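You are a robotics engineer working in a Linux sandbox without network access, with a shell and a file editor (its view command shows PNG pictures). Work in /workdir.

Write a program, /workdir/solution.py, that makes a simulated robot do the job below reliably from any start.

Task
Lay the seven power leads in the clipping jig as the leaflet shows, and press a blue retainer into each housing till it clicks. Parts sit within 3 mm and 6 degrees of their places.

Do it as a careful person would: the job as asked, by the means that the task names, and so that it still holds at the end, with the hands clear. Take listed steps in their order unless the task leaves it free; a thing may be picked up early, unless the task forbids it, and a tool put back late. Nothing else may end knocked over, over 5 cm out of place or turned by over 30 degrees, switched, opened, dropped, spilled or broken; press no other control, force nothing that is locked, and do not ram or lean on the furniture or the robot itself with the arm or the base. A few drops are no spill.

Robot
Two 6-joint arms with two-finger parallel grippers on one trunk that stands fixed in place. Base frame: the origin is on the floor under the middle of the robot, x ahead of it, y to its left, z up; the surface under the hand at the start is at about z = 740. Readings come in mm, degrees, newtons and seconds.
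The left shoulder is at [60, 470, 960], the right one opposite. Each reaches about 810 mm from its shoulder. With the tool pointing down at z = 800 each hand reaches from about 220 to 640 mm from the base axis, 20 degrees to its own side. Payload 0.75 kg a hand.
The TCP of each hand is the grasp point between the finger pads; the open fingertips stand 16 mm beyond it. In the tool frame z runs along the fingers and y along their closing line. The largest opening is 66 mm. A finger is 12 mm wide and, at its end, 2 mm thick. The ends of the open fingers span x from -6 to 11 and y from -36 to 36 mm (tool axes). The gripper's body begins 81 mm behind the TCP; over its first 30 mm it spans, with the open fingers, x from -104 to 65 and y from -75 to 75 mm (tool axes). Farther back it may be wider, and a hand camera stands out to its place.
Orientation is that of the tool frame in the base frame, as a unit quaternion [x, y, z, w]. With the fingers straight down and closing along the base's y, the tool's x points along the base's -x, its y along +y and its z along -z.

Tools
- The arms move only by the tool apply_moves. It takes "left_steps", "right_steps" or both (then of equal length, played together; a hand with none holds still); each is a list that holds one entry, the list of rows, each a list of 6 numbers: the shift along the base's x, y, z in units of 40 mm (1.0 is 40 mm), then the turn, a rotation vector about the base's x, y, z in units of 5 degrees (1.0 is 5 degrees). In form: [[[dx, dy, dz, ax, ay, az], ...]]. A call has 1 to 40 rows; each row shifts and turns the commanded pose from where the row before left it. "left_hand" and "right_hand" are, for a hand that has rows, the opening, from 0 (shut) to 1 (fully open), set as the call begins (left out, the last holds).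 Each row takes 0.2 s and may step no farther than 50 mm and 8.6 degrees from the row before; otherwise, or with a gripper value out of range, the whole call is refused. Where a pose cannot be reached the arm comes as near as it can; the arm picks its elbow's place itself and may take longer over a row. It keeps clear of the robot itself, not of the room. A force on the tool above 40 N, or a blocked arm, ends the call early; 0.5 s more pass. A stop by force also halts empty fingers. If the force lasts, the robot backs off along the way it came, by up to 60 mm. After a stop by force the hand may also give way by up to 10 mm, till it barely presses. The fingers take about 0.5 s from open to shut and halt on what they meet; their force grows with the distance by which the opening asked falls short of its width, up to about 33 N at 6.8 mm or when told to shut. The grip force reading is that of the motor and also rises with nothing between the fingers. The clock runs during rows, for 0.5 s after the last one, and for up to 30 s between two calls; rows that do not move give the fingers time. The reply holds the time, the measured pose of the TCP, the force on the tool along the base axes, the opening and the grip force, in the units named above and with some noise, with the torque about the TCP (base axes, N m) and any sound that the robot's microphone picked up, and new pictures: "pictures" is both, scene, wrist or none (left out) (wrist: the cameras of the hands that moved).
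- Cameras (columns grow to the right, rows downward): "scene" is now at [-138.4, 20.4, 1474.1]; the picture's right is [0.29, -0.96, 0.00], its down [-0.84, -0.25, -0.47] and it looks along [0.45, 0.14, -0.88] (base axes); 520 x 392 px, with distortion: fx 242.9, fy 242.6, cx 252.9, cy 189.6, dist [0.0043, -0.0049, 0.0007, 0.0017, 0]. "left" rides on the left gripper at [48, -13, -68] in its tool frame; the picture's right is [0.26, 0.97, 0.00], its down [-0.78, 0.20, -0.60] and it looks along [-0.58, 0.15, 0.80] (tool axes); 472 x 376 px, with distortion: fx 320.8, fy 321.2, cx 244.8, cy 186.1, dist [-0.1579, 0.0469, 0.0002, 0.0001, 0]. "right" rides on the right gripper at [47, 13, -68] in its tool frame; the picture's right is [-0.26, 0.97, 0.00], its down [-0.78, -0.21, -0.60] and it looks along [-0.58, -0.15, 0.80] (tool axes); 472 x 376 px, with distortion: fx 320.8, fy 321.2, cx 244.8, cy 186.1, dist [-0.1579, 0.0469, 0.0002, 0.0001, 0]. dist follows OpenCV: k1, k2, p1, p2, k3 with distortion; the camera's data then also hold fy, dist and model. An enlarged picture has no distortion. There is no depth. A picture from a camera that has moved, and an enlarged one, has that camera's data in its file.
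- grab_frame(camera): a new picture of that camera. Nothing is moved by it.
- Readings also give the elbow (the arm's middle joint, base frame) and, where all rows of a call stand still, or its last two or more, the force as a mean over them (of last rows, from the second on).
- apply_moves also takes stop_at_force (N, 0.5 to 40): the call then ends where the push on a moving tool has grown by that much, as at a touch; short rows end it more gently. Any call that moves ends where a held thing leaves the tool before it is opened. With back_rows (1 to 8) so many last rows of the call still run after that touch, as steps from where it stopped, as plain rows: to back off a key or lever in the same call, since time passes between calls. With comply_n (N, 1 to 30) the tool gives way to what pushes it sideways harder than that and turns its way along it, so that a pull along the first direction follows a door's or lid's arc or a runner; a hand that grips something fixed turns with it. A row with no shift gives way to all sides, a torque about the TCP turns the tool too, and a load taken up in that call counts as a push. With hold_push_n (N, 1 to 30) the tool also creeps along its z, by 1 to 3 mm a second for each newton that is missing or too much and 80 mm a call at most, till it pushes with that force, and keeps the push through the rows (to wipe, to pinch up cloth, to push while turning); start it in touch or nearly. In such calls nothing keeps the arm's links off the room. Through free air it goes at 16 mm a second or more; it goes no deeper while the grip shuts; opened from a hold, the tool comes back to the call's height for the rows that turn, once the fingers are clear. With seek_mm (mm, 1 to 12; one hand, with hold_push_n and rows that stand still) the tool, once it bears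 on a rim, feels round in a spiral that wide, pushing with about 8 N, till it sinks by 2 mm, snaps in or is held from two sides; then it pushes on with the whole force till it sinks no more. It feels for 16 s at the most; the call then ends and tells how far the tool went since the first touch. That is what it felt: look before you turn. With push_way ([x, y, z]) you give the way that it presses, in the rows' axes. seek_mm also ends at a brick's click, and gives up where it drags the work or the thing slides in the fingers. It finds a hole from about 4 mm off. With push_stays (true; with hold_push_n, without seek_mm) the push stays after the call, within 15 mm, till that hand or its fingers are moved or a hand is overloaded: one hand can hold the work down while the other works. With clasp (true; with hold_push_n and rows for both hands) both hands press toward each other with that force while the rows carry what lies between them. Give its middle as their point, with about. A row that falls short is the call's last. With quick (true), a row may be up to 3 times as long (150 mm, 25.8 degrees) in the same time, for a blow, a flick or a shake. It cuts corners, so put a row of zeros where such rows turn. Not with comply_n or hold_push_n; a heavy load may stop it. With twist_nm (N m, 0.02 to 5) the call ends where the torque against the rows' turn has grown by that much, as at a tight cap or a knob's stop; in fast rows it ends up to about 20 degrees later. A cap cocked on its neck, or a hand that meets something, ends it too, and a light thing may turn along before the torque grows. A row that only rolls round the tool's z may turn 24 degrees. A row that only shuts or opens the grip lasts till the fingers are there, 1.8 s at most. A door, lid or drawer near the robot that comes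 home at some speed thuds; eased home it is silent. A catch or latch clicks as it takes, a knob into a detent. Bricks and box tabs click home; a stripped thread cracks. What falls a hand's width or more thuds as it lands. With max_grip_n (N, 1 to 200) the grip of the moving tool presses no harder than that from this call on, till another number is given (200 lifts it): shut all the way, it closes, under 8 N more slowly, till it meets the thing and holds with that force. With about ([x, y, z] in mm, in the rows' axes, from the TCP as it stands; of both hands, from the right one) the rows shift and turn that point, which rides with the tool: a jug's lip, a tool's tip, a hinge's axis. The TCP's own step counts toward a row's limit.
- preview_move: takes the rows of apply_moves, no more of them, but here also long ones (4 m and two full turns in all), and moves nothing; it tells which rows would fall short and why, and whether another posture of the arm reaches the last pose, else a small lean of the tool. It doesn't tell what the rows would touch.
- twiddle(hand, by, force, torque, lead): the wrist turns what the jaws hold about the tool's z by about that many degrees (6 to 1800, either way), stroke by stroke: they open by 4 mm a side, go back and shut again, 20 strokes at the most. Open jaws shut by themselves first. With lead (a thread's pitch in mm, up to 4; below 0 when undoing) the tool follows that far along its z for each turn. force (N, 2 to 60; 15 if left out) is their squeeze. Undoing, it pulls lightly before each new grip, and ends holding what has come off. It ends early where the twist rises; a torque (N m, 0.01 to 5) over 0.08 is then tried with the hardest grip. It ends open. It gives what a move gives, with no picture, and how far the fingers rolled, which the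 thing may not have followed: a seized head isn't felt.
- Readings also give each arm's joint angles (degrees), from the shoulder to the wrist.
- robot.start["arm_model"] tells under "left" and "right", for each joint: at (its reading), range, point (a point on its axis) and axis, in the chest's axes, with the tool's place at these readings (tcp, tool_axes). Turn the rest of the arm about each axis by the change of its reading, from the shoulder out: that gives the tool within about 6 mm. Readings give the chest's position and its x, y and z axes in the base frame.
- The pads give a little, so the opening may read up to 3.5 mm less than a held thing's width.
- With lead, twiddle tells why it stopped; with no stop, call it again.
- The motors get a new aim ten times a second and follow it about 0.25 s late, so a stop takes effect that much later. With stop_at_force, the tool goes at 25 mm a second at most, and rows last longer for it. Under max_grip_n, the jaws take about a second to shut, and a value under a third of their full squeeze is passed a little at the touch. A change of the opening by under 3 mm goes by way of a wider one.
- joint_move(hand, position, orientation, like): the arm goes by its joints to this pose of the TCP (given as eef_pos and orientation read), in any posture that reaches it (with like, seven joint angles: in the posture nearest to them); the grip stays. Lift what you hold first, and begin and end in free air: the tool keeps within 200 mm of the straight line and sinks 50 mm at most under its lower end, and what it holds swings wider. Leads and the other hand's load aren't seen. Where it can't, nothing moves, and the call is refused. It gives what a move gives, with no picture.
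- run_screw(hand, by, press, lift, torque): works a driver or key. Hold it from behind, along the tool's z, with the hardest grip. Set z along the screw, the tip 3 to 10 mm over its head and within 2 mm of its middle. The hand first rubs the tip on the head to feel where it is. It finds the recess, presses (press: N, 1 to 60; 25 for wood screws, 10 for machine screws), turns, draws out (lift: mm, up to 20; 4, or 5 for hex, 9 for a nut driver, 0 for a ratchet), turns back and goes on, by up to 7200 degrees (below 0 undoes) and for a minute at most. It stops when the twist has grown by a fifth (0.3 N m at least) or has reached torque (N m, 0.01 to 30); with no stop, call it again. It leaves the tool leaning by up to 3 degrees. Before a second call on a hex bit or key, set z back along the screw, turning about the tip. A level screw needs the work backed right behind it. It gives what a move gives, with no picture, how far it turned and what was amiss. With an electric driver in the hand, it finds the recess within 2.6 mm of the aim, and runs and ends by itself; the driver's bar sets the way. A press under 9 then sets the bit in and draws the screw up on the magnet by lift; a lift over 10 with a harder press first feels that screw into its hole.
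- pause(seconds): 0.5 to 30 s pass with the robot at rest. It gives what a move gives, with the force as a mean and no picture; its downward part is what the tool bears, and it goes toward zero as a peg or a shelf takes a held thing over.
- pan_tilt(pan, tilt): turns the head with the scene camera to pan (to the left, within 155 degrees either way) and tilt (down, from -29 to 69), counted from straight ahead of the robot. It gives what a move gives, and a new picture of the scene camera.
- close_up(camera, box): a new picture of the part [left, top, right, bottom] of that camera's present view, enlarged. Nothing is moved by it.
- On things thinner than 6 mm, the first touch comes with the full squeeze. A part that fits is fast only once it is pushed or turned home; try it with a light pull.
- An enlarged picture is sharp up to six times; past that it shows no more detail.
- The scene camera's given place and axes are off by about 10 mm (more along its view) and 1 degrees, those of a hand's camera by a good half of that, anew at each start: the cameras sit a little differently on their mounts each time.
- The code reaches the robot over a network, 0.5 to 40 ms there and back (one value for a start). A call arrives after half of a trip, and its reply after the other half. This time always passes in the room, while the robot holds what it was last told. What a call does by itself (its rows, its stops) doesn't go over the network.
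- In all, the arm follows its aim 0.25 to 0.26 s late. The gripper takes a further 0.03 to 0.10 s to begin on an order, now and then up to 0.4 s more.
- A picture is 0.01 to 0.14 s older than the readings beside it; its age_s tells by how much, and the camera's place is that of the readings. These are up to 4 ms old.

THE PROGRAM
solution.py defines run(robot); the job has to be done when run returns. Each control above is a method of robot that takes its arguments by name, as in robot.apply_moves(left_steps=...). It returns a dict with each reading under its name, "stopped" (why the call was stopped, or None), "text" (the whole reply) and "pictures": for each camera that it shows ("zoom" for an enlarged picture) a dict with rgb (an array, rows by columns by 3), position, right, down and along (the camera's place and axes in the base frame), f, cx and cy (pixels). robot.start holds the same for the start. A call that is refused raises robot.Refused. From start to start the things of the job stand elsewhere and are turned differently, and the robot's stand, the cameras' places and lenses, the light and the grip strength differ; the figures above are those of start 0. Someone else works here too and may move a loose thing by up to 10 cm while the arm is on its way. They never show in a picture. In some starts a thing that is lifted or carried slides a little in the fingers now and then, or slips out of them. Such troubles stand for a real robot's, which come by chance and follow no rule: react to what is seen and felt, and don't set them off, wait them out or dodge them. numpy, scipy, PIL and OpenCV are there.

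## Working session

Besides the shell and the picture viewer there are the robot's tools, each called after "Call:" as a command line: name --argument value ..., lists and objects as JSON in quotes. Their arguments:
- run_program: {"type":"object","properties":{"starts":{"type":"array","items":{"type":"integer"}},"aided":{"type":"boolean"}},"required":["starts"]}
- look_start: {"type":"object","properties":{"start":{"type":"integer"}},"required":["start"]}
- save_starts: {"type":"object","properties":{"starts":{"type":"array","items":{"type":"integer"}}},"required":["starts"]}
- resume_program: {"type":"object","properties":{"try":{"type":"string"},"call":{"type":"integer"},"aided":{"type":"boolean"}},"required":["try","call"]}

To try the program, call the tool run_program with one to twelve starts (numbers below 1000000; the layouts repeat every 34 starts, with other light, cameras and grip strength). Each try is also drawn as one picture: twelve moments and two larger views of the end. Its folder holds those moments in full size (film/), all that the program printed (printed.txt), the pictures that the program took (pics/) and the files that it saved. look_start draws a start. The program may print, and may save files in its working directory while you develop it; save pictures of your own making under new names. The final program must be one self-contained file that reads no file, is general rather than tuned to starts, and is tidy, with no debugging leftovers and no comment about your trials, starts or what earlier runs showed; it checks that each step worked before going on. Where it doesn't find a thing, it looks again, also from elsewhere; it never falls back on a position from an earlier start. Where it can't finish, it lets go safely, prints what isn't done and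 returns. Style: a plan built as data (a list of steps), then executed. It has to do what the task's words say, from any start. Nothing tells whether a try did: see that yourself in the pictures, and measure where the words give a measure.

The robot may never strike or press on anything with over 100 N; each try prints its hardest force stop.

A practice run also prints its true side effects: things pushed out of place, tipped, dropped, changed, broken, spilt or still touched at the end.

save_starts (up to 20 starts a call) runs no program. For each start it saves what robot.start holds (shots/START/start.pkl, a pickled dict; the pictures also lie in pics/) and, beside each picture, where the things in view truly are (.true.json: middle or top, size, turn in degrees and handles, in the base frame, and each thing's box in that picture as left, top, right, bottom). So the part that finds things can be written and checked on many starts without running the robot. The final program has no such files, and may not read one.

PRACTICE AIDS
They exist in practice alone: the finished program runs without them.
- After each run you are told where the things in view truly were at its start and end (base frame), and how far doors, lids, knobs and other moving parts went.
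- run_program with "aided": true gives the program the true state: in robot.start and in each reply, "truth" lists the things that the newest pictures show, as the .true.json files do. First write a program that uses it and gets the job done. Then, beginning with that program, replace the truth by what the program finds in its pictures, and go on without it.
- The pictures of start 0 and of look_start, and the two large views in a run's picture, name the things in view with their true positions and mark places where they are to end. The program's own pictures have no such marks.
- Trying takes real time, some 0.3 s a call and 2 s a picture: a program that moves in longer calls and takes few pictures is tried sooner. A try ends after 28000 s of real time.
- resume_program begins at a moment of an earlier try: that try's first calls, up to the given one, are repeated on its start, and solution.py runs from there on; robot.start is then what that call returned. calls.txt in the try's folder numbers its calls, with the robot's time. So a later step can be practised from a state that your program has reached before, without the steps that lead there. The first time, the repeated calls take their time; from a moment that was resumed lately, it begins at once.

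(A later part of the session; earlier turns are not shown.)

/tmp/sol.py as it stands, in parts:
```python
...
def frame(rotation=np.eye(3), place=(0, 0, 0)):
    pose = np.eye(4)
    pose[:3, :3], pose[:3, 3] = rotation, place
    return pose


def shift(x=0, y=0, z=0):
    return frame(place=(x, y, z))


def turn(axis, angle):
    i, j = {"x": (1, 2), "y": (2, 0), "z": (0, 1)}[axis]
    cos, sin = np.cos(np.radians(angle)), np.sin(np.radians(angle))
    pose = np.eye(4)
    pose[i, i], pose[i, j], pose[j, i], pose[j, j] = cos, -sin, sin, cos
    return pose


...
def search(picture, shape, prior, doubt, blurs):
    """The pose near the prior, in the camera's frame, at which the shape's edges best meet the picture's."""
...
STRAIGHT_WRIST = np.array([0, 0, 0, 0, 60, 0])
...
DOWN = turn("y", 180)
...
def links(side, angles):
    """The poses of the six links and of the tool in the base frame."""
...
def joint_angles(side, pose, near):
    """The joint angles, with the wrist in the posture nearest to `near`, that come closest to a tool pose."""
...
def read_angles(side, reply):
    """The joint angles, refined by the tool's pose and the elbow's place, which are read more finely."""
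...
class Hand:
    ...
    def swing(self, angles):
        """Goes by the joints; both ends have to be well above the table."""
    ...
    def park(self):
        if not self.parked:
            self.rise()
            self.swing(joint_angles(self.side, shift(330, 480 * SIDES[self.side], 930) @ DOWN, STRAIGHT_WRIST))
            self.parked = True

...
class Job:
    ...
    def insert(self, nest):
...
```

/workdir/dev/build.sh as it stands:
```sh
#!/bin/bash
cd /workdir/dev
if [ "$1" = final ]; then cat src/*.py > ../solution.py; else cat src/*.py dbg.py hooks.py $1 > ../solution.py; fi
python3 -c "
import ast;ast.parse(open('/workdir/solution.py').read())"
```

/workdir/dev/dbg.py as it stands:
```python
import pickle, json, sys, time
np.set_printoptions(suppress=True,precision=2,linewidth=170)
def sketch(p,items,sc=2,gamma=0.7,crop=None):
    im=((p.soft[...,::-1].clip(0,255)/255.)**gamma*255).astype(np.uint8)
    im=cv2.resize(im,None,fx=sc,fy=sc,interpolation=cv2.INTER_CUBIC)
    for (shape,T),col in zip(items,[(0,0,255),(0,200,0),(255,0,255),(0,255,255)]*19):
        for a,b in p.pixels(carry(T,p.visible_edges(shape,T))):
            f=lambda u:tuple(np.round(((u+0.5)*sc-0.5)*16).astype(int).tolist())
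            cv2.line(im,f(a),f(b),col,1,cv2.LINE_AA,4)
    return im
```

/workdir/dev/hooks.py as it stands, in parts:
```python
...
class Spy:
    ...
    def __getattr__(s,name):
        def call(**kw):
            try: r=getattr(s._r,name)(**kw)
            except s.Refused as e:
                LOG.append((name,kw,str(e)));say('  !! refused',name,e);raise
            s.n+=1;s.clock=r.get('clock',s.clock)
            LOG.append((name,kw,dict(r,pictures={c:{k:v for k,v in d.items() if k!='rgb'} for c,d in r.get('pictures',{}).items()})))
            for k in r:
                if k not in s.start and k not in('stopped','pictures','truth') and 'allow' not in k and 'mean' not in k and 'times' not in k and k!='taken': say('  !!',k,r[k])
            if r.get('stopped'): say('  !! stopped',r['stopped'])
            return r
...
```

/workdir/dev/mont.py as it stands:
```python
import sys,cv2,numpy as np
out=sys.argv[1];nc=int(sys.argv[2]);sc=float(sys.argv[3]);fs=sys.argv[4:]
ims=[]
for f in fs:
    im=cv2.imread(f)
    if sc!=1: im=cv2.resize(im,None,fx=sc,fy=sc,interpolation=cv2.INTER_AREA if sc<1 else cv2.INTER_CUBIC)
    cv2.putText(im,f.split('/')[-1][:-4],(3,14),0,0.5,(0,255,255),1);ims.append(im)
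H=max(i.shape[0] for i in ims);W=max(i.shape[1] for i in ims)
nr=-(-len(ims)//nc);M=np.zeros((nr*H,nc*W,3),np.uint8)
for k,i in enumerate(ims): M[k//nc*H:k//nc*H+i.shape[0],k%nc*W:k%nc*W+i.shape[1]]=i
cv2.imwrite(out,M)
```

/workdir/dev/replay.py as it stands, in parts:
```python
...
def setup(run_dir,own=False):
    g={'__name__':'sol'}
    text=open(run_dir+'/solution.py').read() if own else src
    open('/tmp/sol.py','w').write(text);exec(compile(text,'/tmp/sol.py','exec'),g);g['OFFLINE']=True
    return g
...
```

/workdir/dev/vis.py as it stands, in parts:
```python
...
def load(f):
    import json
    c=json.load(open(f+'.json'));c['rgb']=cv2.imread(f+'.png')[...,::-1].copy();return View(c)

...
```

View /tmp/m.png

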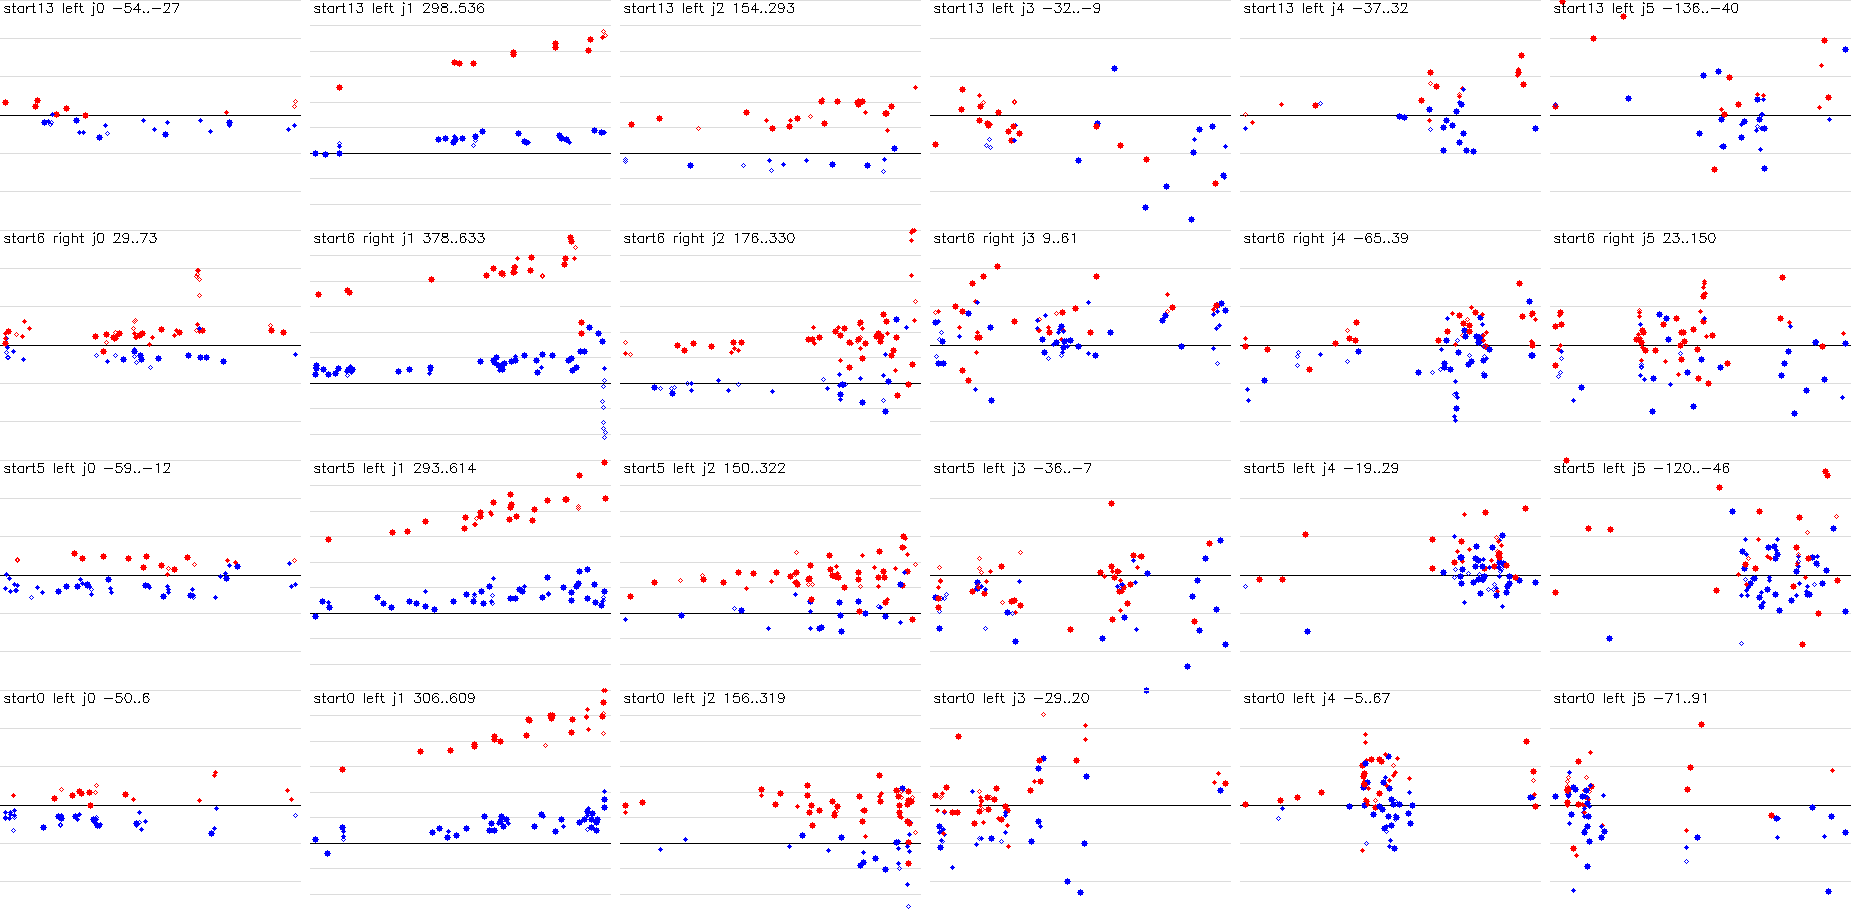

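```bash
cd /workdir/dev; cat > /tmp/x1.py <<'E'

def _run(robot):
    job=Job(robot);h=job.hands[1];job.hands[0].park();h.park()
    T=shift(500,-40,800)@turn('y',-30)@DOWN
    q=joint_angles('right',T,STRAIGHT_WRIST);h.swing(q)
    R=[]
    def go(rows,tag):
        nonlocal T
        rows=np.array(rows,float)
        r=robot.apply_moves(right_steps=[(rows/[40,40,40,5,5,5]).tolist()])
        for row in rows: T=frame(Rotation.from_rotvec(row[3:],degrees=True).as_matrix()@T[:3,:3],T[:3,3]+row[:3])
        R.append((tag,T.copy(),joint_angles('right',T,q),read_angles('right',r),r['right_force'],r['right_torque']))
    go([[-10,0,0,0,0,0]],0)
    for i in range(8): go([[0]*6],1)
    for i in range(40): go([[0.5,0,0,0,0,0]],2)
    for i in range(20): go([[-1,0,0,0,0,0]],3)
    for i in range(8):
        go([[2,0,0,0,0,0]]*10,4);go([[-4,0,0,0,0,0]]*5,5)
    for i in range(8):
        go([[2,0,0,0,0,0]]*10+[[0]*6]*4,6);go([[-4,0,0,0,0,0]]*5+[[0]*6]*4,7)
    for i in range(20): go([[0,0,0,0,0.15,0]],8)
    pickle.dump(R,open('R.pkl','wb'))
E
./build.sh /tmp/x1.py
```

```text
(no output)
```

Call:
run_program --starts '[6]'

```text
start 6: the program ran to its end; ended at 149 s after 124 calls; force stops 0; side effects: none; picture: runs/017_start6/film.png
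truly, at the start (base frame, mm): power lead middle [546.0, 207.0, 750.0], turned -92.0 degrees; power lead middle [381.0, 318.0, 750.0], turned -110.0 degrees; power lead middle [571.0, 335.0, 750.0], turned -114.0 degrees; power lead middle [500.0, -122.0, 750.0], turned -68.0 degrees; power lead middle [449.0, -199.0, 750.0], turned -77.0 degrees; power lead middle [588.0, -196.0, 750.0], turned -75.0 degrees; power lead middle [461.0, -275.0, 750.0], turned -89.0 degrees; power lead retainer middle [331.0, 90.0, 754.0], turned -95.0 degrees; power lead retainer middle [325.0, 51.0, 754.0], turned -100.0 degrees; power lead retainer middle [319.0, 11.0, 754.0], turned -96.0 degrees; power lead retainer middle [313.0, -28.0, 754.0], turned -99.0 degrees; power lead retainer middle [307.0, -68.0, 754.0], turned -96.0 degrees; power lead retainer middle [301.0, -107.0, 754.0], turned -97.0 degrees; power lead retainer middle [295.0, -146.0, 754.0], turned -105.0 degrees; retainer rest middle [313.0, -28.0, 745.0], turned -99.0 degrees; pink lead small plug middle [401.0, 414.0, 746.0], turned -90.0 degrees
truly, at the end (base frame, mm): power lead middle [546.0, 207.0, 750.0], turned -92.0 degrees; power lead middle [381.0, 318.0, 750.0], turned -110.0 degrees; power lead middle [571.0, 335.0, 750.0], turned -114.0 degrees; power lead middle [500.0, -122.0, 750.0], turned -68.0 degrees; power lead middle [449.0, -199.0, 750.0], turned -77.0 degrees; power lead middle [588.0, -196.0, 750.0], turned -75.0 degrees; power lead middle [461.0, -275.0, 750.0], turned -89.0 degrees; power lead retainer middle [331.0, 90.0, 754.0], turned -95.0 degrees; power lead retainer middle [325.0, 51.0, 754.0], turned -100.0 degrees; power lead retainer middle [319.0, 11.0, 754.0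], turned -96.0 degrees; power lead retainer middle [313.0, -28.0, 754.0], turned -99.0 degrees; power lead retainer middle [307.0, -68.0, 754.0], turned -96.0 degrees; power lead retainer middle [301.0, -107.0, 754.0], turned -97.0 degrees; power lead retainer middle [295.0, -146.0, 754.0], turned -105.0 degrees; retainer rest middle [313.0, -28.0, 745.0], turned -99.0 degrees; orange test lead middle [348.0, 511.0, 743.0]
 148.7 left errors [0. 0. 0. 0. 0. 0. 0. 0. 0. 0. 0. 0. 0. 0. 0. 0. 0. 0. 0. 0. 0. 0.] 
lags [-0.2   0.2   0.3   1.8   0.    0.8  -0.15  0.15 -0.1   0.2  -0.1   0.1 ]
 148.7 right errors [0. 0. 0. 0. 0. 0. 0. 0. 0. 0. 0. 0. 0. 0. 0. 0. 0. 0. 0. 0. 0. 0.] 
lags [-0.2   0.2   0.3   1.8   0.    0.8  -0.15  0.15 -0.1   0.2  -0.1   0.1 ]
 148.7 END {-3: 0, -2: 0, -1: 0, 0: 0, 1: 0, 2: 0, 3: 0} calls 124
```

```bash
cd /workdir; python3 - <<'E'
import sys,pickle,numpy as np
sys.path.insert(0,'dev');import replay
g=replay.setup('',False);globals().update(g)
R=pickle.load(open('runs/017_start6/R.pkl','rb'))
for i,(tag,T,a,q,F,M) in enumerate(R):
    if tag in(2,3,8) and i%2: continue
    P=links('right',q)[-1]
    print(tag,'%.1f'%T[0,3],'lag',(q-a).round(2),'pos',(P-T)[:3,3].round(1),'rot',Rotation.from_matrix(P[:3,:3]@T[:3,:3].T).as_rotvec(degrees=True).round(2))
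E
```

```text
0 490.0 lag [-0.08  1.69 -0.23  0.34  0.35 -0.46] pos [ -2.8  -4.4 -17. ] rot [-1.49  1.26  0.01]
1 490.0 lag [-0.07  1.67 -0.07  0.24  0.3  -0.32] pos [ -3.1  -4.9 -17.6] rot [-1.55  1.25 -0.03]
1 490.0 lag [-0.06  1.67 -0.06  0.24  0.31 -0.32] pos [ -3.2  -4.9 -17.6] rot [-1.55  1.26 -0.03]
1 490.0 lag [-0.06  1.66 -0.05  0.24  0.29 -0.35] pos [ -3.2  -4.9 -17.6] rot [-1.56  1.25  0.01]
1 490.0 lag [-0.06  1.66 -0.04  0.24  0.29 -0.35] pos [ -3.2  -4.9 -17.6] rot [-1.57  1.26  0.01]
1 490.0 lag [-0.05  1.64 -0.01  0.23  0.3  -0.34] pos [ -3.3  -5.  -17.6] rot [-1.59  1.26  0.01]
1 490.0 lag [-0.05  1.64 -0.    0.23  0.31 -0.34] pos [ -3.4  -5.  -17.6] rot [-1.59  1.27  0.01]
1 490.0 lag [-0.05  1.64 -0.    0.23  0.31 -0.34] pos [ -3.4  -5.  -17.6] rot [-1.59  1.27  0.01]
1 490.0 lag [-0.04  1.63  0.    0.24  0.31 -0.34] pos [ -3.5  -4.9 -17.6] rot [-1.59  1.28  0.01]
2 491.0 lag [ 0.1   1.48  0.3   0.03  0.27 -0.12] pos [ -4.7  -4.9 -17.4] rot [-1.67  1.2   0.06]
2 492.0 lag [ 0.18  1.34  0.55 -0.05  0.19  0.05] pos [ -5.6  -4.8 -17.2] rot [-1.65  1.18  0.06]
2 493.0 lag [ 0.13  1.2   0.77 -0.05  0.14  0.02] pos [ -5.7  -5.5 -16.9] rot [-1.68  1.21  0.07]
2 494.0 lag [ 0.21  1.08  0.8  -0.08  0.04  0.  ] pos [ -6.   -4.5 -15.8] rot [-1.56  1.11  0.22]
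2 495.0 lag [ 0.17  0.94  0.83 -0.06  0.07 -0.03] pos [ -5.6  -4.6 -14.6] rot [-1.5   1.06  0.2 ]
2 496.0 lag [ 0.14  0.82  0.77 -0.02  0.07 -0.06] pos [ -5.   -4.3 -13.1] rot [-1.35  0.99  0.16]
2 497.0 lag [ 0.2   0.7   0.93 -0.1   0.    0.07] pos [ -5.6  -4.  -12.6] rot [-1.31  0.93  0.19]
2 498.0 lag [ 0.19  0.58  1.13 -0.22  0.01  0.22] pos [ -5.6  -4.8 -12.4] rot [-1.37  0.9   0.09]
2 499.0 lag [ 0.19  0.46  1.12 -0.14 -0.13  0.15] pos [ -5.4  -3.9 -11.1] rot [-1.14  0.83  0.18]
2 500.0 lag [ 0.13  0.3   1.14 -0.12 -0.16  0.1 ] pos [-4.7 -4.  -9.6] rot [-1.02  0.75  0.17]
2 501.0 lag [ 0.13  0.38  0.91 -0.04 -0.01 -0.02] pos [-4.5 -3.6 -9.3] rot [-1.04  0.78  0.17]
2 502.0 lag [ 0.21  0.45  0.82 -0.13  0.09  0.  ] pos [-4.8 -3.2 -9.4] rot [-1.13  0.73  0.22]
2 503.0 lag [ 0.13  0.49  0.86 -0.05 -0.04  0.02] pos [ -4.5  -3.5 -10.2] rot [-1.04  0.79  0.15]
2 504.0 lag [ 0.21  0.54  0.69 -0.12  0.1   0.03] pos [-4.6 -2.9 -9.7] rot [-1.1   0.72  0.19]
2 505.0 lag [ 0.15  0.41  0.83  0.02 -0.    0.02] pos [-4.6 -3.1 -9.2] rot [-0.94  0.79  0.12]
2 506.0 lag [ 0.15  0.44  0.91 -0.1  -0.07  0.05] pos [-4.5 -3.4 -9.9] rot [-1.03  0.75  0.18]
2 507.0 lag [ 0.14  0.36  0.96 -0.02 -0.09  0.01] pos [-4.6 -3.3 -9.4] rot [-0.96  0.78  0.18]
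2 508.0 lag [ 0.13  0.4   0.91 -0.05 -0.05 -0.07] pos [-4.5 -3.4 -9.5] rot [-1.04  0.77  0.23]
2 509.0 lag [ 0.12  0.43  0.92  0.02 -0.01  0.  ] pos [ -4.6  -3.7 -10. ] rot [-1.03  0.86  0.12]
2 510.0 lag [ 0.17  0.33  1.13 -0.04 -0.09  0.09] pos [ -5.3  -3.7 -10. ] rot [-1.04  0.85  0.15]
3 508.0 lag [ 0.    0.62  0.55  0.11  0.05 -0.29] pos [ -3.2  -3.6 -10. ] rot [-1.03  0.84  0.19]
3 506.0 lag [-0.16  0.9   0.13  0.23  0.14 -0.24] pos [ -1.5  -4.  -10.8] rot [-0.9   0.87 -0.11]
3 504.0 lag [-0.19  1.21 -0.26  0.29  0.32 -0.42] pos [ -1.   -3.9 -12. ] rot [-1.04  0.94 -0.09]
3 502.0 lag [-0.17  1.48 -0.1   0.25  0.22 -0.37] pos [ -1.9  -4.8 -15.6] rot [-1.3   1.12 -0.05]
3 500.0 lag [-0.15  1.75 -0.3   0.22  0.4  -0.42] pos [ -2.1  -5.  -17.3] rot [-1.54  1.21 -0.06]
3 498.0 lag [-0.08  1.98 -0.23  0.25  0.4  -0.39] pos [ -3.3  -5.3 -20.1] rot [-1.75  1.41 -0.03]
3 496.0 lag [-0.11  2.25 -0.46  0.26  0.43 -0.48] pos [ -2.9  -5.3 -21.6] rot [-1.85  1.45  0.  ]
3 494.0 lag [-0.14  2.4  -0.17  0.24  0.28 -0.34] pos [ -3.7  -6.7 -24.7] rot [-2.02  1.65 -0.08]
3 492.0 lag [-0.06  2.41 -0.12  0.26  0.35 -0.28] pos [ -4.6  -6.6 -25.1] rot [-2.09  1.71 -0.09]
3 490.0 lag [-0.13  2.3  -0.09  0.26  0.31 -0.41] pos [ -3.8  -6.8 -24. ] rot [-2.06  1.64 -0.03]
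4 510.0 lag [ 0.23  0.56  0.77 -0.11  0.05  0.07] pos [ -5.   -2.8 -10.4] rot [-1.1   0.78  0.19]
5 490.0 lag [-0.09  2.47 -0.2   0.25  0.3  -0.32] pos [ -4.1  -6.5 -25.1] rot [-2.06  1.67 -0.06]
4 510.0 lag [ 0.19  0.48  0.79 -0.06  0.08 -0.02] pos [-4.8 -3.  -9.7] rot [-1.09  0.78  0.19]
5 490.0 lag [-0.09  2.45 -0.3   0.31  0.42 -0.42] pos [ -3.9  -6.3 -24.5] rot [-2.08  1.68 -0.06]
4 510.0 lag [ 0.24  0.53  0.73 -0.03  0.08 -0.01] pos [ -5.1  -2.5 -10. ] rot [-1.06  0.8   0.22]
5 490.0 lag [-0.11  2.43 -0.32  0.32  0.44 -0.43] pos [ -3.8  -6.4 -24.2] rot [-2.07  1.67 -0.08]
4 510.0 lag [ 0.24  0.52  0.83 -0.06  0.03  0.06] pos [ -5.3  -2.7 -10.4] rot [-1.08  0.82  0.2 ]
5 490.0 lag [-0.04  2.5  -0.31  0.24  0.43 -0.37] pos [ -4.3  -6.1 -24.9] rot [-2.15  1.66 -0.02]
4 510.0 lag [ 0.17  0.57  0.71 -0.05  0.03 -0.08] pos [ -4.5  -2.9 -10.2] rot [-1.08  0.78  0.25]
5 490.0 lag [-0.1   2.4  -0.23  0.25  0.42 -0.4 ] pos [ -3.9  -6.6 -24.3] rot [-2.12  1.65 -0.05]
4 510.0 lag [ 0.11  0.49  0.86 -0.04 -0.01 -0.  ] pos [ -4.4  -3.7 -10.2] rot [-1.07  0.82  0.13]
5 490.0 lag [-0.07  2.3   0.01  0.28  0.31 -0.32] pos [ -4.7  -6.7 -24.5] rot [-2.08  1.71 -0.06]
4 510.0 lag [ 0.19  0.52  0.81 -0.07  0.04  0.03] pos [ -4.8  -3.1 -10.2] rot [-1.09  0.8   0.17]
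5 490.0 lag [-0.1   2.29 -0.06  0.31  0.28 -0.4 ] pos [ -4.2  -6.6 -24.2] rot [-2.03  1.68 -0.03]
4 510.0 lag [ 0.19  0.51  0.72 -0.03  0.16  0.01] pos [-4.8 -3.  -9.8] rot [-1.09  0.82  0.12]
5 490.0 lag [ 0.02  2.37 -0.2   0.23  0.44 -0.3 ] pos [ -4.8  -5.9 -24.1] rot [-2.1   1.63 -0.03]
6 510.0 lag [ 0.14  0.33  1.01 -0.    0.   -0.  ] pos [-4.9 -3.6 -9.4] rot [-1.04  0.84  0.15]
7 490.0 lag [-0.02  2.47 -0.25  0.19  0.4  -0.29] pos [ -4.4  -6.1 -24.9] rot [-2.12  1.63 -0.03]
6 510.0 lag [ 0.07  0.51  0.9   0.03 -0.09  0.04] pos [ -4.3  -3.9 -10.7] rot [-0.99  0.87  0.07]
7 490.0 lag [-0.07  2.3  -0.14  0.3   0.38 -0.41] pos [ -4.3  -6.4 -23.8] rot [-2.06  1.67 -0.03]
6 510.0 lag [ 0.2   0.57  0.66 -0.05  0.1   0.01] pos [ -4.7  -2.7 -10. ] rot [-1.06  0.78  0.17]
7 490.0 lag [-0.03  2.48 -0.2   0.24  0.37 -0.3 ] pos [ -4.6  -6.3 -25.3] rot [-2.13  1.69 -0.05]
6 510.0 lag [ 0.23  0.54  0.73 -0.07  0.15  0.09] pos [ -5.1  -2.9 -10.1] rot [-1.1   0.81  0.11]
7 490.0 lag [-0.04  2.52 -0.31  0.23  0.43 -0.42] pos [ -4.3  -6.1 -25.1] rot [-2.17  1.66  0.02]
6 510.0 lag [ 0.2   0.52  0.72 -0.09  0.12  0.02] pos [-4.7 -3.  -9.9] rot [-1.11  0.77  0.16]
7 490.0 lag [-0.11  2.28 -0.05  0.29  0.32 -0.41] pos [ -4.2  -6.8 -24.1] rot [-2.08  1.68 -0.03]
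6 510.0 lag [ 0.21  0.58  0.68 -0.03  0.1   0.02] pos [ -4.9  -2.7 -10.2] rot [-1.07  0.81  0.17]
7 490.0 lag [-0.07  2.61 -0.45  0.17  0.43 -0.42] pos [ -3.6  -6.1 -25.2] rot [-2.17  1.59  0.02]
6 510.0 lag [ 0.07  0.51  0.76  0.06 -0.01 -0.12] pos [ -4.   -3.5 -10. ] rot [-0.99  0.84  0.15]
7 490.0 lag [-0.11  2.28  0.02  0.24  0.28 -0.32] pos [ -4.3  -7.  -24.4] rot [-2.08  1.67 -0.07]
6 510.0 lag [ 0.12  0.47  0.86 -0.05  0.03  0.  ] pos [ -4.5  -3.6 -10.1] rot [-1.09  0.81  0.13]
7 490.0 lag [-0.01  2.23  0.07  0.21  0.31 -0.28] pos [ -5.   -6.5 -24.1] rot [-2.09  1.66 -0.  ]
8 490.0 lag [ 0.07  2.14  0.3  -0.24  0.13  0.15] pos [ -5.   -6.5 -23.9] rot [-2.1   1.35 -0.01]
8 490.0 lag [ 0.14  2.07  0.49 -0.2   0.27  0.18] pos [ -6.3  -7.  -24.3] rot [-2.27  1.51 -0.05]
8 490.0 lag [ 0.11  2.    0.6   0.35  0.14 -0.05] pos [ -7.4  -6.7 -24.8] rot [-2.01  1.89 -0.07]
8 490.0 lag [ 0.16  1.83  0.93 -0.09 -0.22  0.41] pos [ -7.2  -6.5 -24.2] rot [-1.86  1.54 -0.07]
8 490.0 lag [0.14 1.73 0.65 0.16 0.08 0.01] pos [ -6.8  -5.9 -22. ] rot [-1.85  1.61  0.02]
8 490.0 lag [ 0.19  1.63  0.83 -0.29 -0.16  0.41] pos [ -6.3  -5.7 -21.3] rot [-1.78  1.24  0.02]
8 490.0 lag [ 0.14  1.58  0.94 -0.17 -0.27  0.33] pos [ -6.3  -6.  -21.5] rot [-1.72  1.32  0.04]
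8 490.0 lag [ 0.21  1.5   1.   -0.1  -0.31  0.28] pos [ -7.1  -5.3 -21.1] rot [-1.65  1.35  0.13]
8 490.0 lag [ 0.29  1.41  1.22 -0.54 -0.55  0.68] pos [ -6.9  -5.1 -20.8] rot [-1.62  1.02  0.14]
8 490.0 lag [ 0.06  1.3   0.91 -0.1  -0.17  0.05] pos [ -5.4  -6.  -18.6] rot [-1.63  1.23  0.13]
```

```bash
cd /workdir; python3 dev/mont.py /tmp/m.png 3 0.65 runs/016_start13/fit080.jpg runs/016_start13/fit081.jpg runs/016_start13/fit084.jpg runs/016_start6/fit094.jpg runs/016_start6/fit104.jpg runs/016_start6/fit112.jpg; for s in 13 6 5 0; do echo == $s; grep -n -m1 -B7 'refused' runs/016_start$s/printed.txt | cut -c1-260; done; grep -h 'out of reach' runs/016_start*/printed.txt | sed 's/.*(row [0-9]*: //; s/short by.*//' | sort | uniq -c
```

```text
== 13
530- 496.4   mv l tip [-273.6  105.    36.9] err [ 0.03 -0.29 26.12] F [-1. -2.  4.] w 29.1
531- 498.4   mv l tip [-273.3  101.6   35.4] err [ 0.37 -3.64 24.57] F [-0.  2.  3.] w 29.1
532- 500.3   !! left hand out of reach, approached as far as the arm can row 7 (row 7: the arm would meet the robot's body; short by 4.0 mm and 1.0 degrees)
533- 500.3   mv l tip [-273.9  102.4   36. ] err [-0.28 -2.84 25.22] F [-0.  1.  4.] w 29.1
534- 502.2   mv l tip [-274.1  102.3   35.8] err [-0.47 -2.92 25.  ] F [-1.  2.  3.] w 29.1
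535-clip: the fingers did not close on the retainer
536- 503.7 recover call 482
537: 505.0   !! refused apply_moves row 1 steps farther than a row can; nothing moved
== 6
504- 456.8   mv l tip [-58.6 -41.3   4.5] err [-3.94 -1.14 -4.53] F [-2. -1.  6.] w 18.9 held [-54.9 -41.2   2.    0.    0.1  -0.6]
505- 457.7   !! stops so far 1, the hardest at 40 N
506- 457.7   mv l tip [-56.2 -37.4   5. ] err [-1.59  2.74 -4.09] F [-8.  7.  4.] w 18.9 held [-52.6 -37.3   2.4   0.3   0.4  -0.1]
507- 458.6   !! stops so far 1, the hardest at 40 N
508- 458.6   mv l tip [-56.1 -37.3   5.1] err [-1.47  2.79 -3.93] F [-10.  12.   2.] w 18.9 held [-52.5 -37.2   2.5   0.6   0.3   0.5]
509- 459.6   !! stops so far 1, the hardest at 40 N
510- 459.6   mv l tip [-47.6 -45.6  24.8] err [ 7.04 -5.49 15.7 ] F [-0.  0. -4.] w 18.9 held [-43.9 -45.6  22.3  -1.6  -1.1  -0.1]
511: 459.6   !! refused apply_moves row 1 steps farther than a row can; nothing moved
== 5
1412-1125.1   !! left hand out of reach, approached as far as the arm can row 14 (row 14: joint 6 at its end (1 is at the shoulder); short by 3.0 mm and 4.0 degrees)
1413-1125.1   !! stops so far 8, the hardest at 46 N
1414-1125.8   !! left hand out of reach, approached as far as the arm can row 1 (row 1: joint 6 at its end (1 is at the shoulder); short by 3.0 mm and 4.0 degrees)
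1415-1125.8   !! stops so far 8, the hardest at 46 N
1416-1125.8   mv l tip [-169.5   19.1   28.2] err [-76.68 -20.3   -5.36] F [-5.  5.  1.] w 19.0 held [-175.7   24.1   22.7    0.    -2.3  137.9]
1417-1125.8    fit#249 call 928 jig sup 0.96/25 d [-3.95 -0.61 -0.53  0.32  0.63 -0.24] chi 3.5
1418-1125.8    fit#250 call 928 ret sup 0.75/51 d [ 2.13 -2.05 -1.65  0.68  1.81 -1.19] chi 2.4
1419:1125.8   !! refused apply_moves row 1 steps farther than a row can; nothing moved
== 0
3581-2325.2   mv l tip [-169.   -80.6   23.6] err [ 2.17 -9.25 19.82] F [-5. -1. 39.] w 28.1
3582-2325.2    fit#581 call 2233 ret sup 0.28/87 d [-0.12 -0.62 -0.02 -0.06  0.01  0.34] chi 0.4
3583-clip: the retainer is not between the fingers
3584-2325.2 recover call 2233
3585-2325.2 clip -2 call 2233
3586-2325.2 insert -2 call 2233
3587-2325.2 survey call 2233
3588:2325.2   !! refused apply_moves row 1 steps farther than a row can; nothing moved
      3 joint 2 at its end (1 is at the shoulder); 
      2 joint 6 at its end (1 is at the shoulder); 
     19 the arm would meet the robot's body; 
```

View /tmp/m.png

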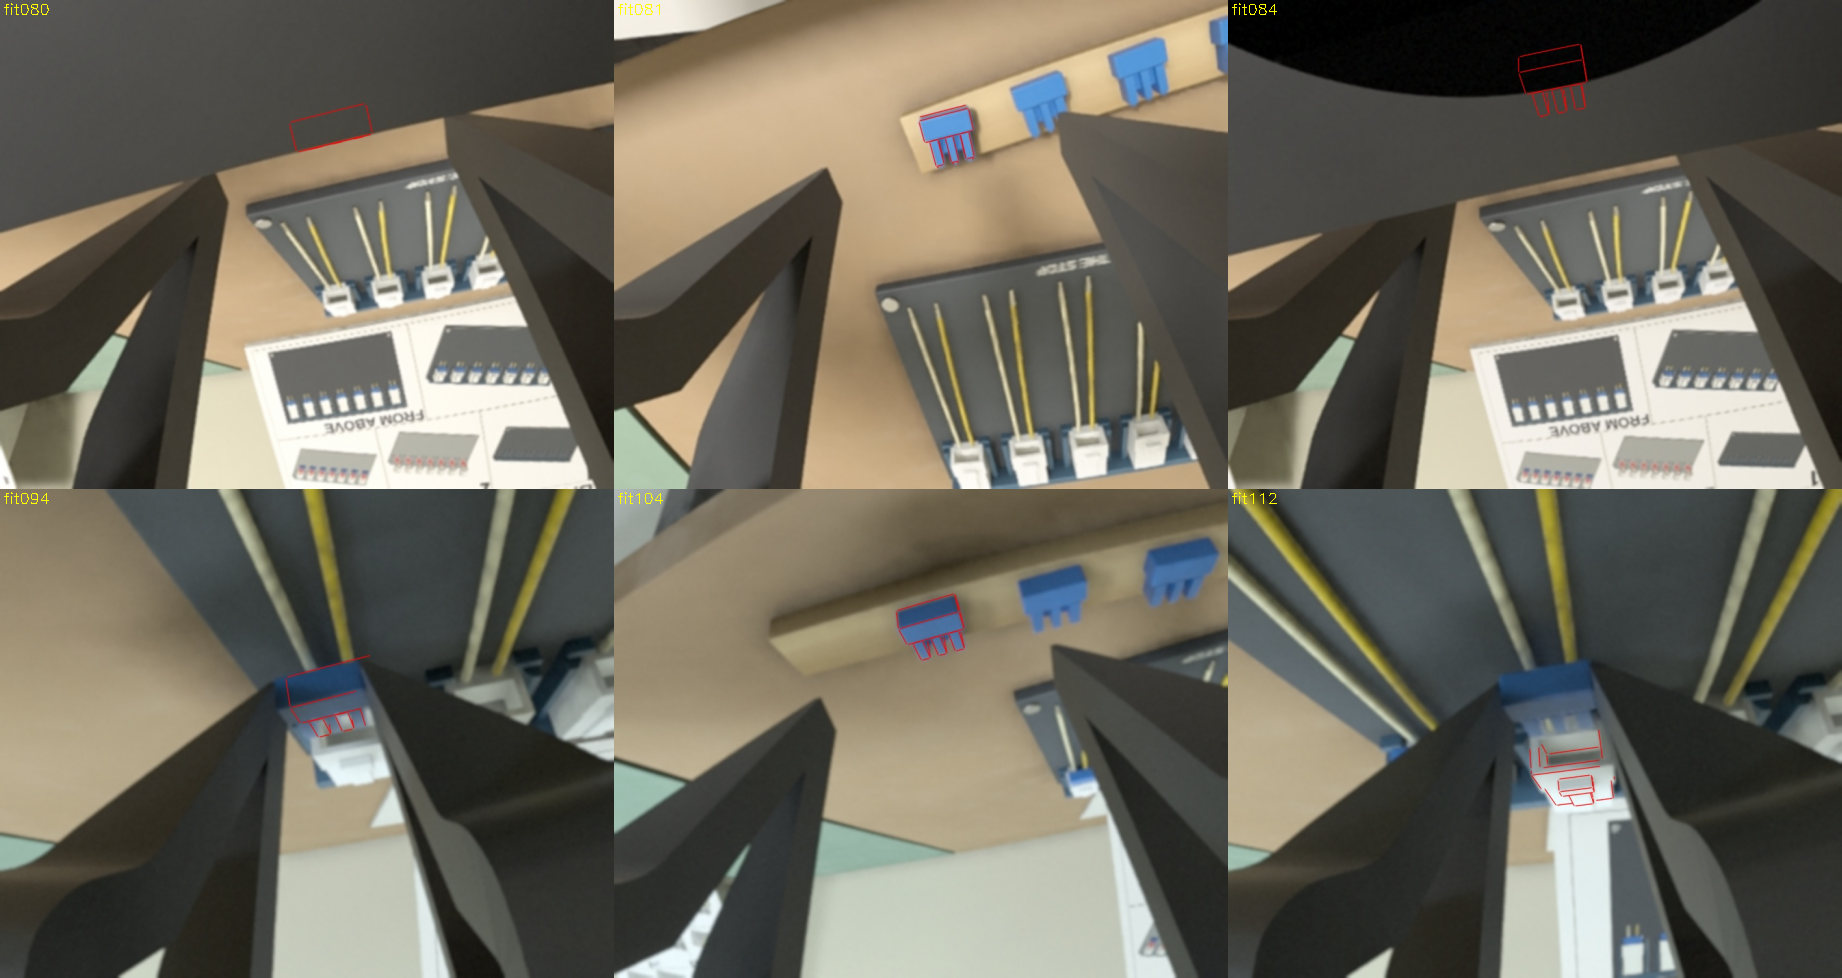

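```bash
cd /workdir; ls runs/016_start13/film; python3 dev/mont.py /tmp/m.png 2 1 $(ls runs/016_start13/film/* | sed -n '7p;9p;12p;13p') 
```

```text
00_0s.png
01_35s.png
02_70s.png
03_106s.png
04_151s.png
05_212s.png
06_277s.png
07_341s.png
08_403s.png
09_433s.png
10_462s.png
11_508s.png
```

View /tmp/m.png

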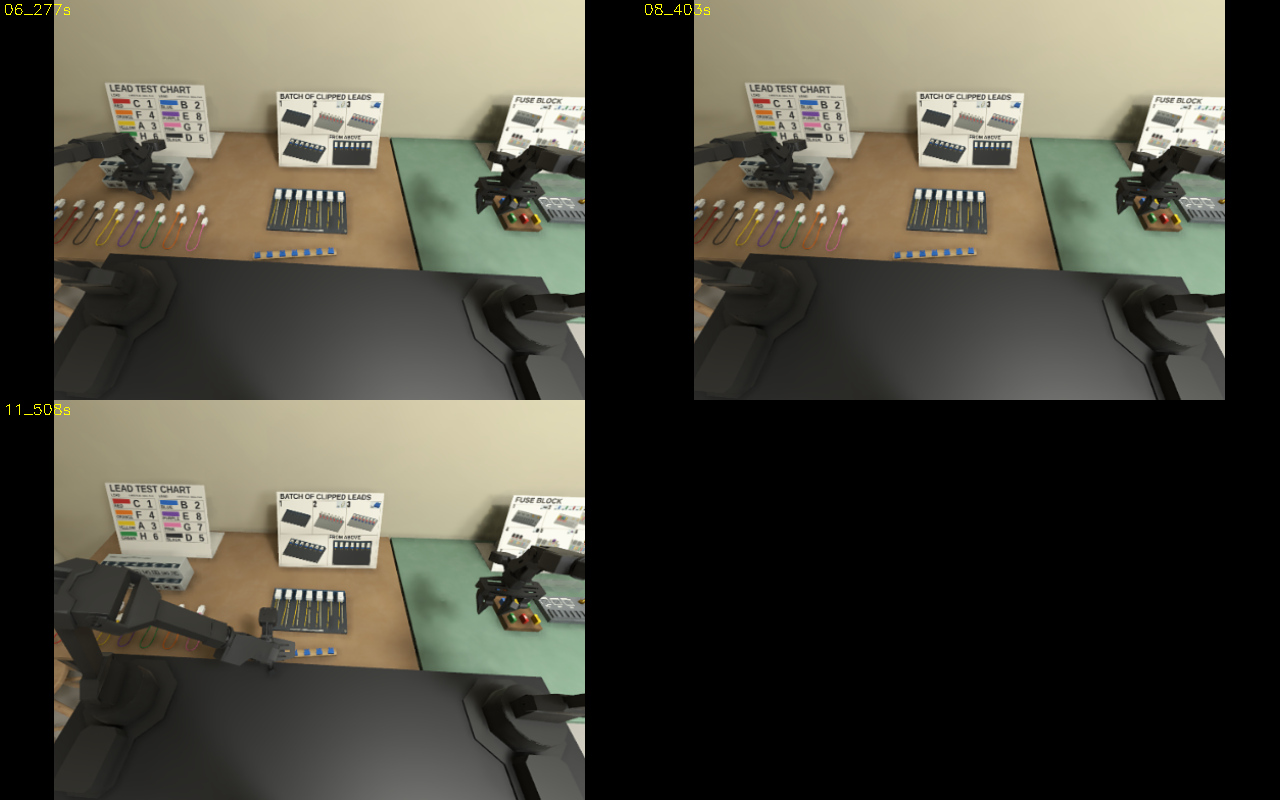

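```bash
cd /workdir/dev; cat > /tmp/x1.py <<'E'

def _run(robot):
    job=Job(robot);job.hands[0].park();job.hands[1].park()
    R=[]
    for h,y in((job.hands[1],-60),(job.hands[0],200)):
      T0=shift(420,y,850)@turn('y',-20)@DOWN
      h.swing(joint_angles(h.side,T0,STRAIGHT_WRIST))
      for yaw in (0,20,-20):
       for pitch in (0,10,20,30,40,50):
        for z in ((752,780,826) if yaw==0 else (752,)):
            if h.side=='left' and z!=752: continue
            T=shift(372,y,z)@turn('z',yaw)@turn('y',-pitch)@DOWN@shift(z=-16)
            rows=[np.r_[(T-T0)[:3,3]/40,Rotation.from_matrix(T[:3,:3]@T0[:3,:3].T).as_rotvec(degrees=True)/5].tolist()]+[[-5/40,0,0,0,0,0]]*39
            r=robot.preview_move(**{h.side+'_steps':[rows]})
            R.append((h.side,yaw,pitch,z,{k:v for k,v in r.items()}))
      h.park()
    robot.pan_tilt(pan=3,tilt=69)
    pickle.dump(R,open('R.pkl','wb'))
E
sed -i "s/^            for k in r:$/            for k in (r if name!='preview_move' else ()):/; s/and k!='taken'/and k not in('taken','stops so far') and not k.startswith('stopped')/" hooks.py
./build.sh /tmp/x1.py
```

```text
(no output)
```

Call:
run_program --starts '[13]'

```text
start 13: the program ran to its end; ended at 12 s after 55 calls; force stops 0; side effects: none; picture: runs/018_start13/film.png
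truly, at the start (base frame, mm): power lead middle [442.0, 236.0, 750.0], turned -87.0 degrees; power lead middle [491.0, 280.0, 750.0], turned -98.0 degrees; power lead middle [394.0, 324.0, 750.0], turned -88.0 degrees; power lead middle [602.0, -71.0, 750.0], turned -59.0 degrees; power lead middle [405.0, -168.0, 750.0], turned -108.0 degrees; power lead middle [481.0, -231.0, 750.0], turned -118.0 degrees; power lead middle [376.0, -275.0, 750.0], turned -102.0 degrees; power lead retainer middle [234.0, 196.0, 754.0], turned -79.0 degrees; power lead retainer middle [238.0, 157.0, 754.0], turned -84.0 degrees; power lead retainer middle [243.0, 117.0, 754.0], turned -80.0 degrees; power lead retainer middle [248.0, 78.0, 754.0], turned -83.0 degrees; power lead retainer middle [253.0, 37.0, 754.0], turned -80.0 degrees; power lead retainer middle [258.0, -2.0, 754.0], turned -81.0 degrees; power lead retainer middle [262.0, -40.0, 754.0], turned -89.0 degrees; retainer rest middle [248.0, 78.0, 745.0], turned -83.0 degrees; pink lead small plug middle [351.0, 414.0, 746.0], turned -90.0 degrees
truly, at the end (base frame, mm): power lead middle [442.0, 236.0, 750.0], turned -87.0 degrees; power lead middle [491.0, 280.0, 750.0], turned -98.0 degrees; power lead middle [394.0, 324.0, 750.0], turned -88.0 degrees; power lead middle [602.0, -71.0, 750.0], turned -59.0 degrees; power lead middle [405.0, -168.0, 750.0], turned -108.0 degrees; power lead middle [481.0, -231.0, 750.0], turned -118.0 degrees; power lead middle [376.0, -275.0, 750.0], turned -102.0 degrees; power lead retainer middle [234.0, 196.0, 754.0], turned -79.0 degrees; power lead retainer middle [238.0, 157.0, 754.0], turned -84.0 degrees; power lead retainer middle [243.0, 117.0, 754.0], turned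 -80.0 degrees; power lead retainer middle [248.0, 78.0, 754.0], turned -83.0 degrees; power lead retainer middle [253.0, 37.0, 754.0], turned -80.0 degrees; power lead retainer middle [258.0, -2.0, 754.0], turned -81.0 degrees; power lead retainer middle [262.0, -40.0, 754.0], turned -89.0 degrees; orange lead small plug middle [351.0, 493.0, 746.0], turned -90.0 degrees; orange test lead middle [298.0, 511.0, 743.0]
  11.9 left errors [0. 0. 0. 0. 0. 0. 0. 0. 0. 0. 0. 0. 0. 0. 0. 0. 0. 0. 0. 0. 0. 0.] 
lags [-0.2   0.2   0.3   1.8   0.    0.8  -0.15  0.15 -0.1   0.2  -0.1   0.1 ]
  11.9 right errors [0. 0. 0. 0. 0. 0. 0. 0. 0. 0. 0. 0. 0. 0. 0. 0. 0. 0. 0. 0. 0. 0.] 
lags [-0.2   0.2   0.3   1.8   0.    0.8  -0.15  0.15 -0.1   0.2  -0.1   0.1 ]
  11.9 END {-3: 0, -2: 0, -1: 0, 0: 0, 1: 0, 2: 0, 3: 0} calls 55
```

```bash
cd /workdir; python3 - <<'E'
import pickle,re
R=pickle.load(open('runs/018_start13/R.pkl','rb'))
print(R[9][4]['text'][:900]); print(R[9][4].keys())
E
```

```text
right hand would fall short: row 20, 21, 22, 23, 24, 25, 26, 27, 28, 29, 30, 31, 32, 33, 34, 35, 36, 37, 38, 39, 40 (row 20: the arm would meet the robot's body; short by 6.0 mm and 0.0 degrees; no clear posture reaches the last pose from here)
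dict_keys(['stopped', 'text', 'right hand would fall short', 'pictures'])
```

```bash
cd /workdir; python3 - <<'E'
import pickle,re
R=pickle.load(open('runs/018_start13/R.pkl','rb'))
for side,yaw,pitch,z,r in R:
    m=re.search(r'\(row (\d+): (.*?); short by ([\d.]+) mm',r['text'])
    print(side,yaw,pitch,z,(372-5*(int(m[1])-1)+float(m[3]),m[2][:40],m[3]) if m else r['text'][:60])
E
ls runs/018_start13/pics
```

```text
right 0 0 752 (206.0, "the arm would meet the robot's body", '4.0')
right 0 0 780 (199.0, "the arm would meet the robot's body", '7.0')
right 0 0 826 (188.0, "the arm would meet the robot's body", '6.0')
right 0 10 752 (255.0, "the arm would meet the robot's body", '3.0')
right 0 10 780 (214.0, "the arm would meet the robot's body", '7.0')
right 0 10 826 (191.0, "the arm would meet the robot's body", '4.0')
right 0 20 752 (273.0, "the arm would meet the robot's body", '6.0')
right 0 20 780 (228.0, "the arm would meet the robot's body", '6.0')
right 0 20 826 (193.0, "the arm would meet the robot's body", '6.0')
right 0 30 752 (283.0, "the arm would meet the robot's body", '6.0')
right 0 30 780 (283.0, "the arm would meet the robot's body", '6.0')
right 0 30 826 (197.0, "the arm would meet the robot's body", '5.0')
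right 0 40 752 (291.0, "the arm would meet the robot's body", '4.0')
right 0 40 780 (291.0, "the arm would meet the robot's body", '4.0')
right 0 40 826 (203.0, "the arm would meet the robot's body", '6.0')
right 0 50 752 (338.0, "the arm would meet the robot's body", '6.0')
right 0 50 780 (296.0, "the arm would meet the robot's body", '4.0')
right 0 50 826 (213.0, "the arm would meet the robot's body", '6.0')
right 20 0 752 (224.0, "the arm would meet the robot's body", '7.0')
right 20 10 752 (255.0, "the arm would meet the robot's body", '8.0')
right 20 20 752 (271.0, "the arm would meet the robot's body", '4.0')
right 20 30 752 (281.0, "the arm would meet the robot's body", '4.0')
right 20 40 752 (290.0, "the arm would meet the robot's body", '8.0')
right 20 50 752 (327.0, "the arm would meet the robot's body", '5.0')
right -20 0 752 (224.0, "the arm would meet the robot's body", '7.0')
right -20 10 752 (247.0, "the arm would meet the robot's body", '5.0')
right -20 20 752 (263.0, "the arm would meet the robot's body", '6.0')
right -20 30 752 (273.0, "the arm would meet the robot's body", '6.0')
right -20 40 752 (284.0, "the arm would meet the robot's body", '7.0')
right -20 50 752 (327.0, "the arm would meet the robot's body", '5.0')
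left 0 0 752 (206.0, "the arm would meet the robot's body", '4.0')
left 0 10 752 (255.0, "the arm would meet the robot's body", '3.0')
left 0 20 752 (273.0, "the arm would meet the robot's body", '6.0')
left 0 30 752 (283.0, "the arm would meet the robot's body", '6.0')
left 0 40 752 (291.0, "the arm would meet the robot's body", '4.0')
left 0 50 752 (335.0, "the arm would meet the robot's body", '8.0')
left 20 0 752 (224.0, "the arm would meet the robot's body", '7.0')
left 20 10 752 (247.0, "the arm would meet the robot's body", '5.0')
left 20 20 752 (263.0, "the arm would meet the robot's body", '6.0')
left 20 30 752 (273.0, "the arm would meet the robot's body", '6.0')
left 20 40 752 (284.0, "the arm would meet the robot's body", '7.0')
left 20 50 752 (331.0, "the arm would meet the robot's body", '4.0')
left -20 0 752 (224.0, "the arm would meet the robot's body", '7.0')
left -20 10 752 (255.0, "the arm would meet the robot's body", '8.0')
left -20 20 752 (271.0, "the arm would meet the robot's body", '4.0')
left -20 30 752 (281.0, "the arm would meet the robot's body", '4.0')
left -20 40 752 (290.0, "the arm would meet the robot's body", '8.0')
left -20 50 752 (324.0, "the arm would meet the robot's body", '7.0')
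000_left.json
000_left.png
000_right.json
000_right.png
000_scene.json
000_scene.png
057_scene.json
057_scene.png
```

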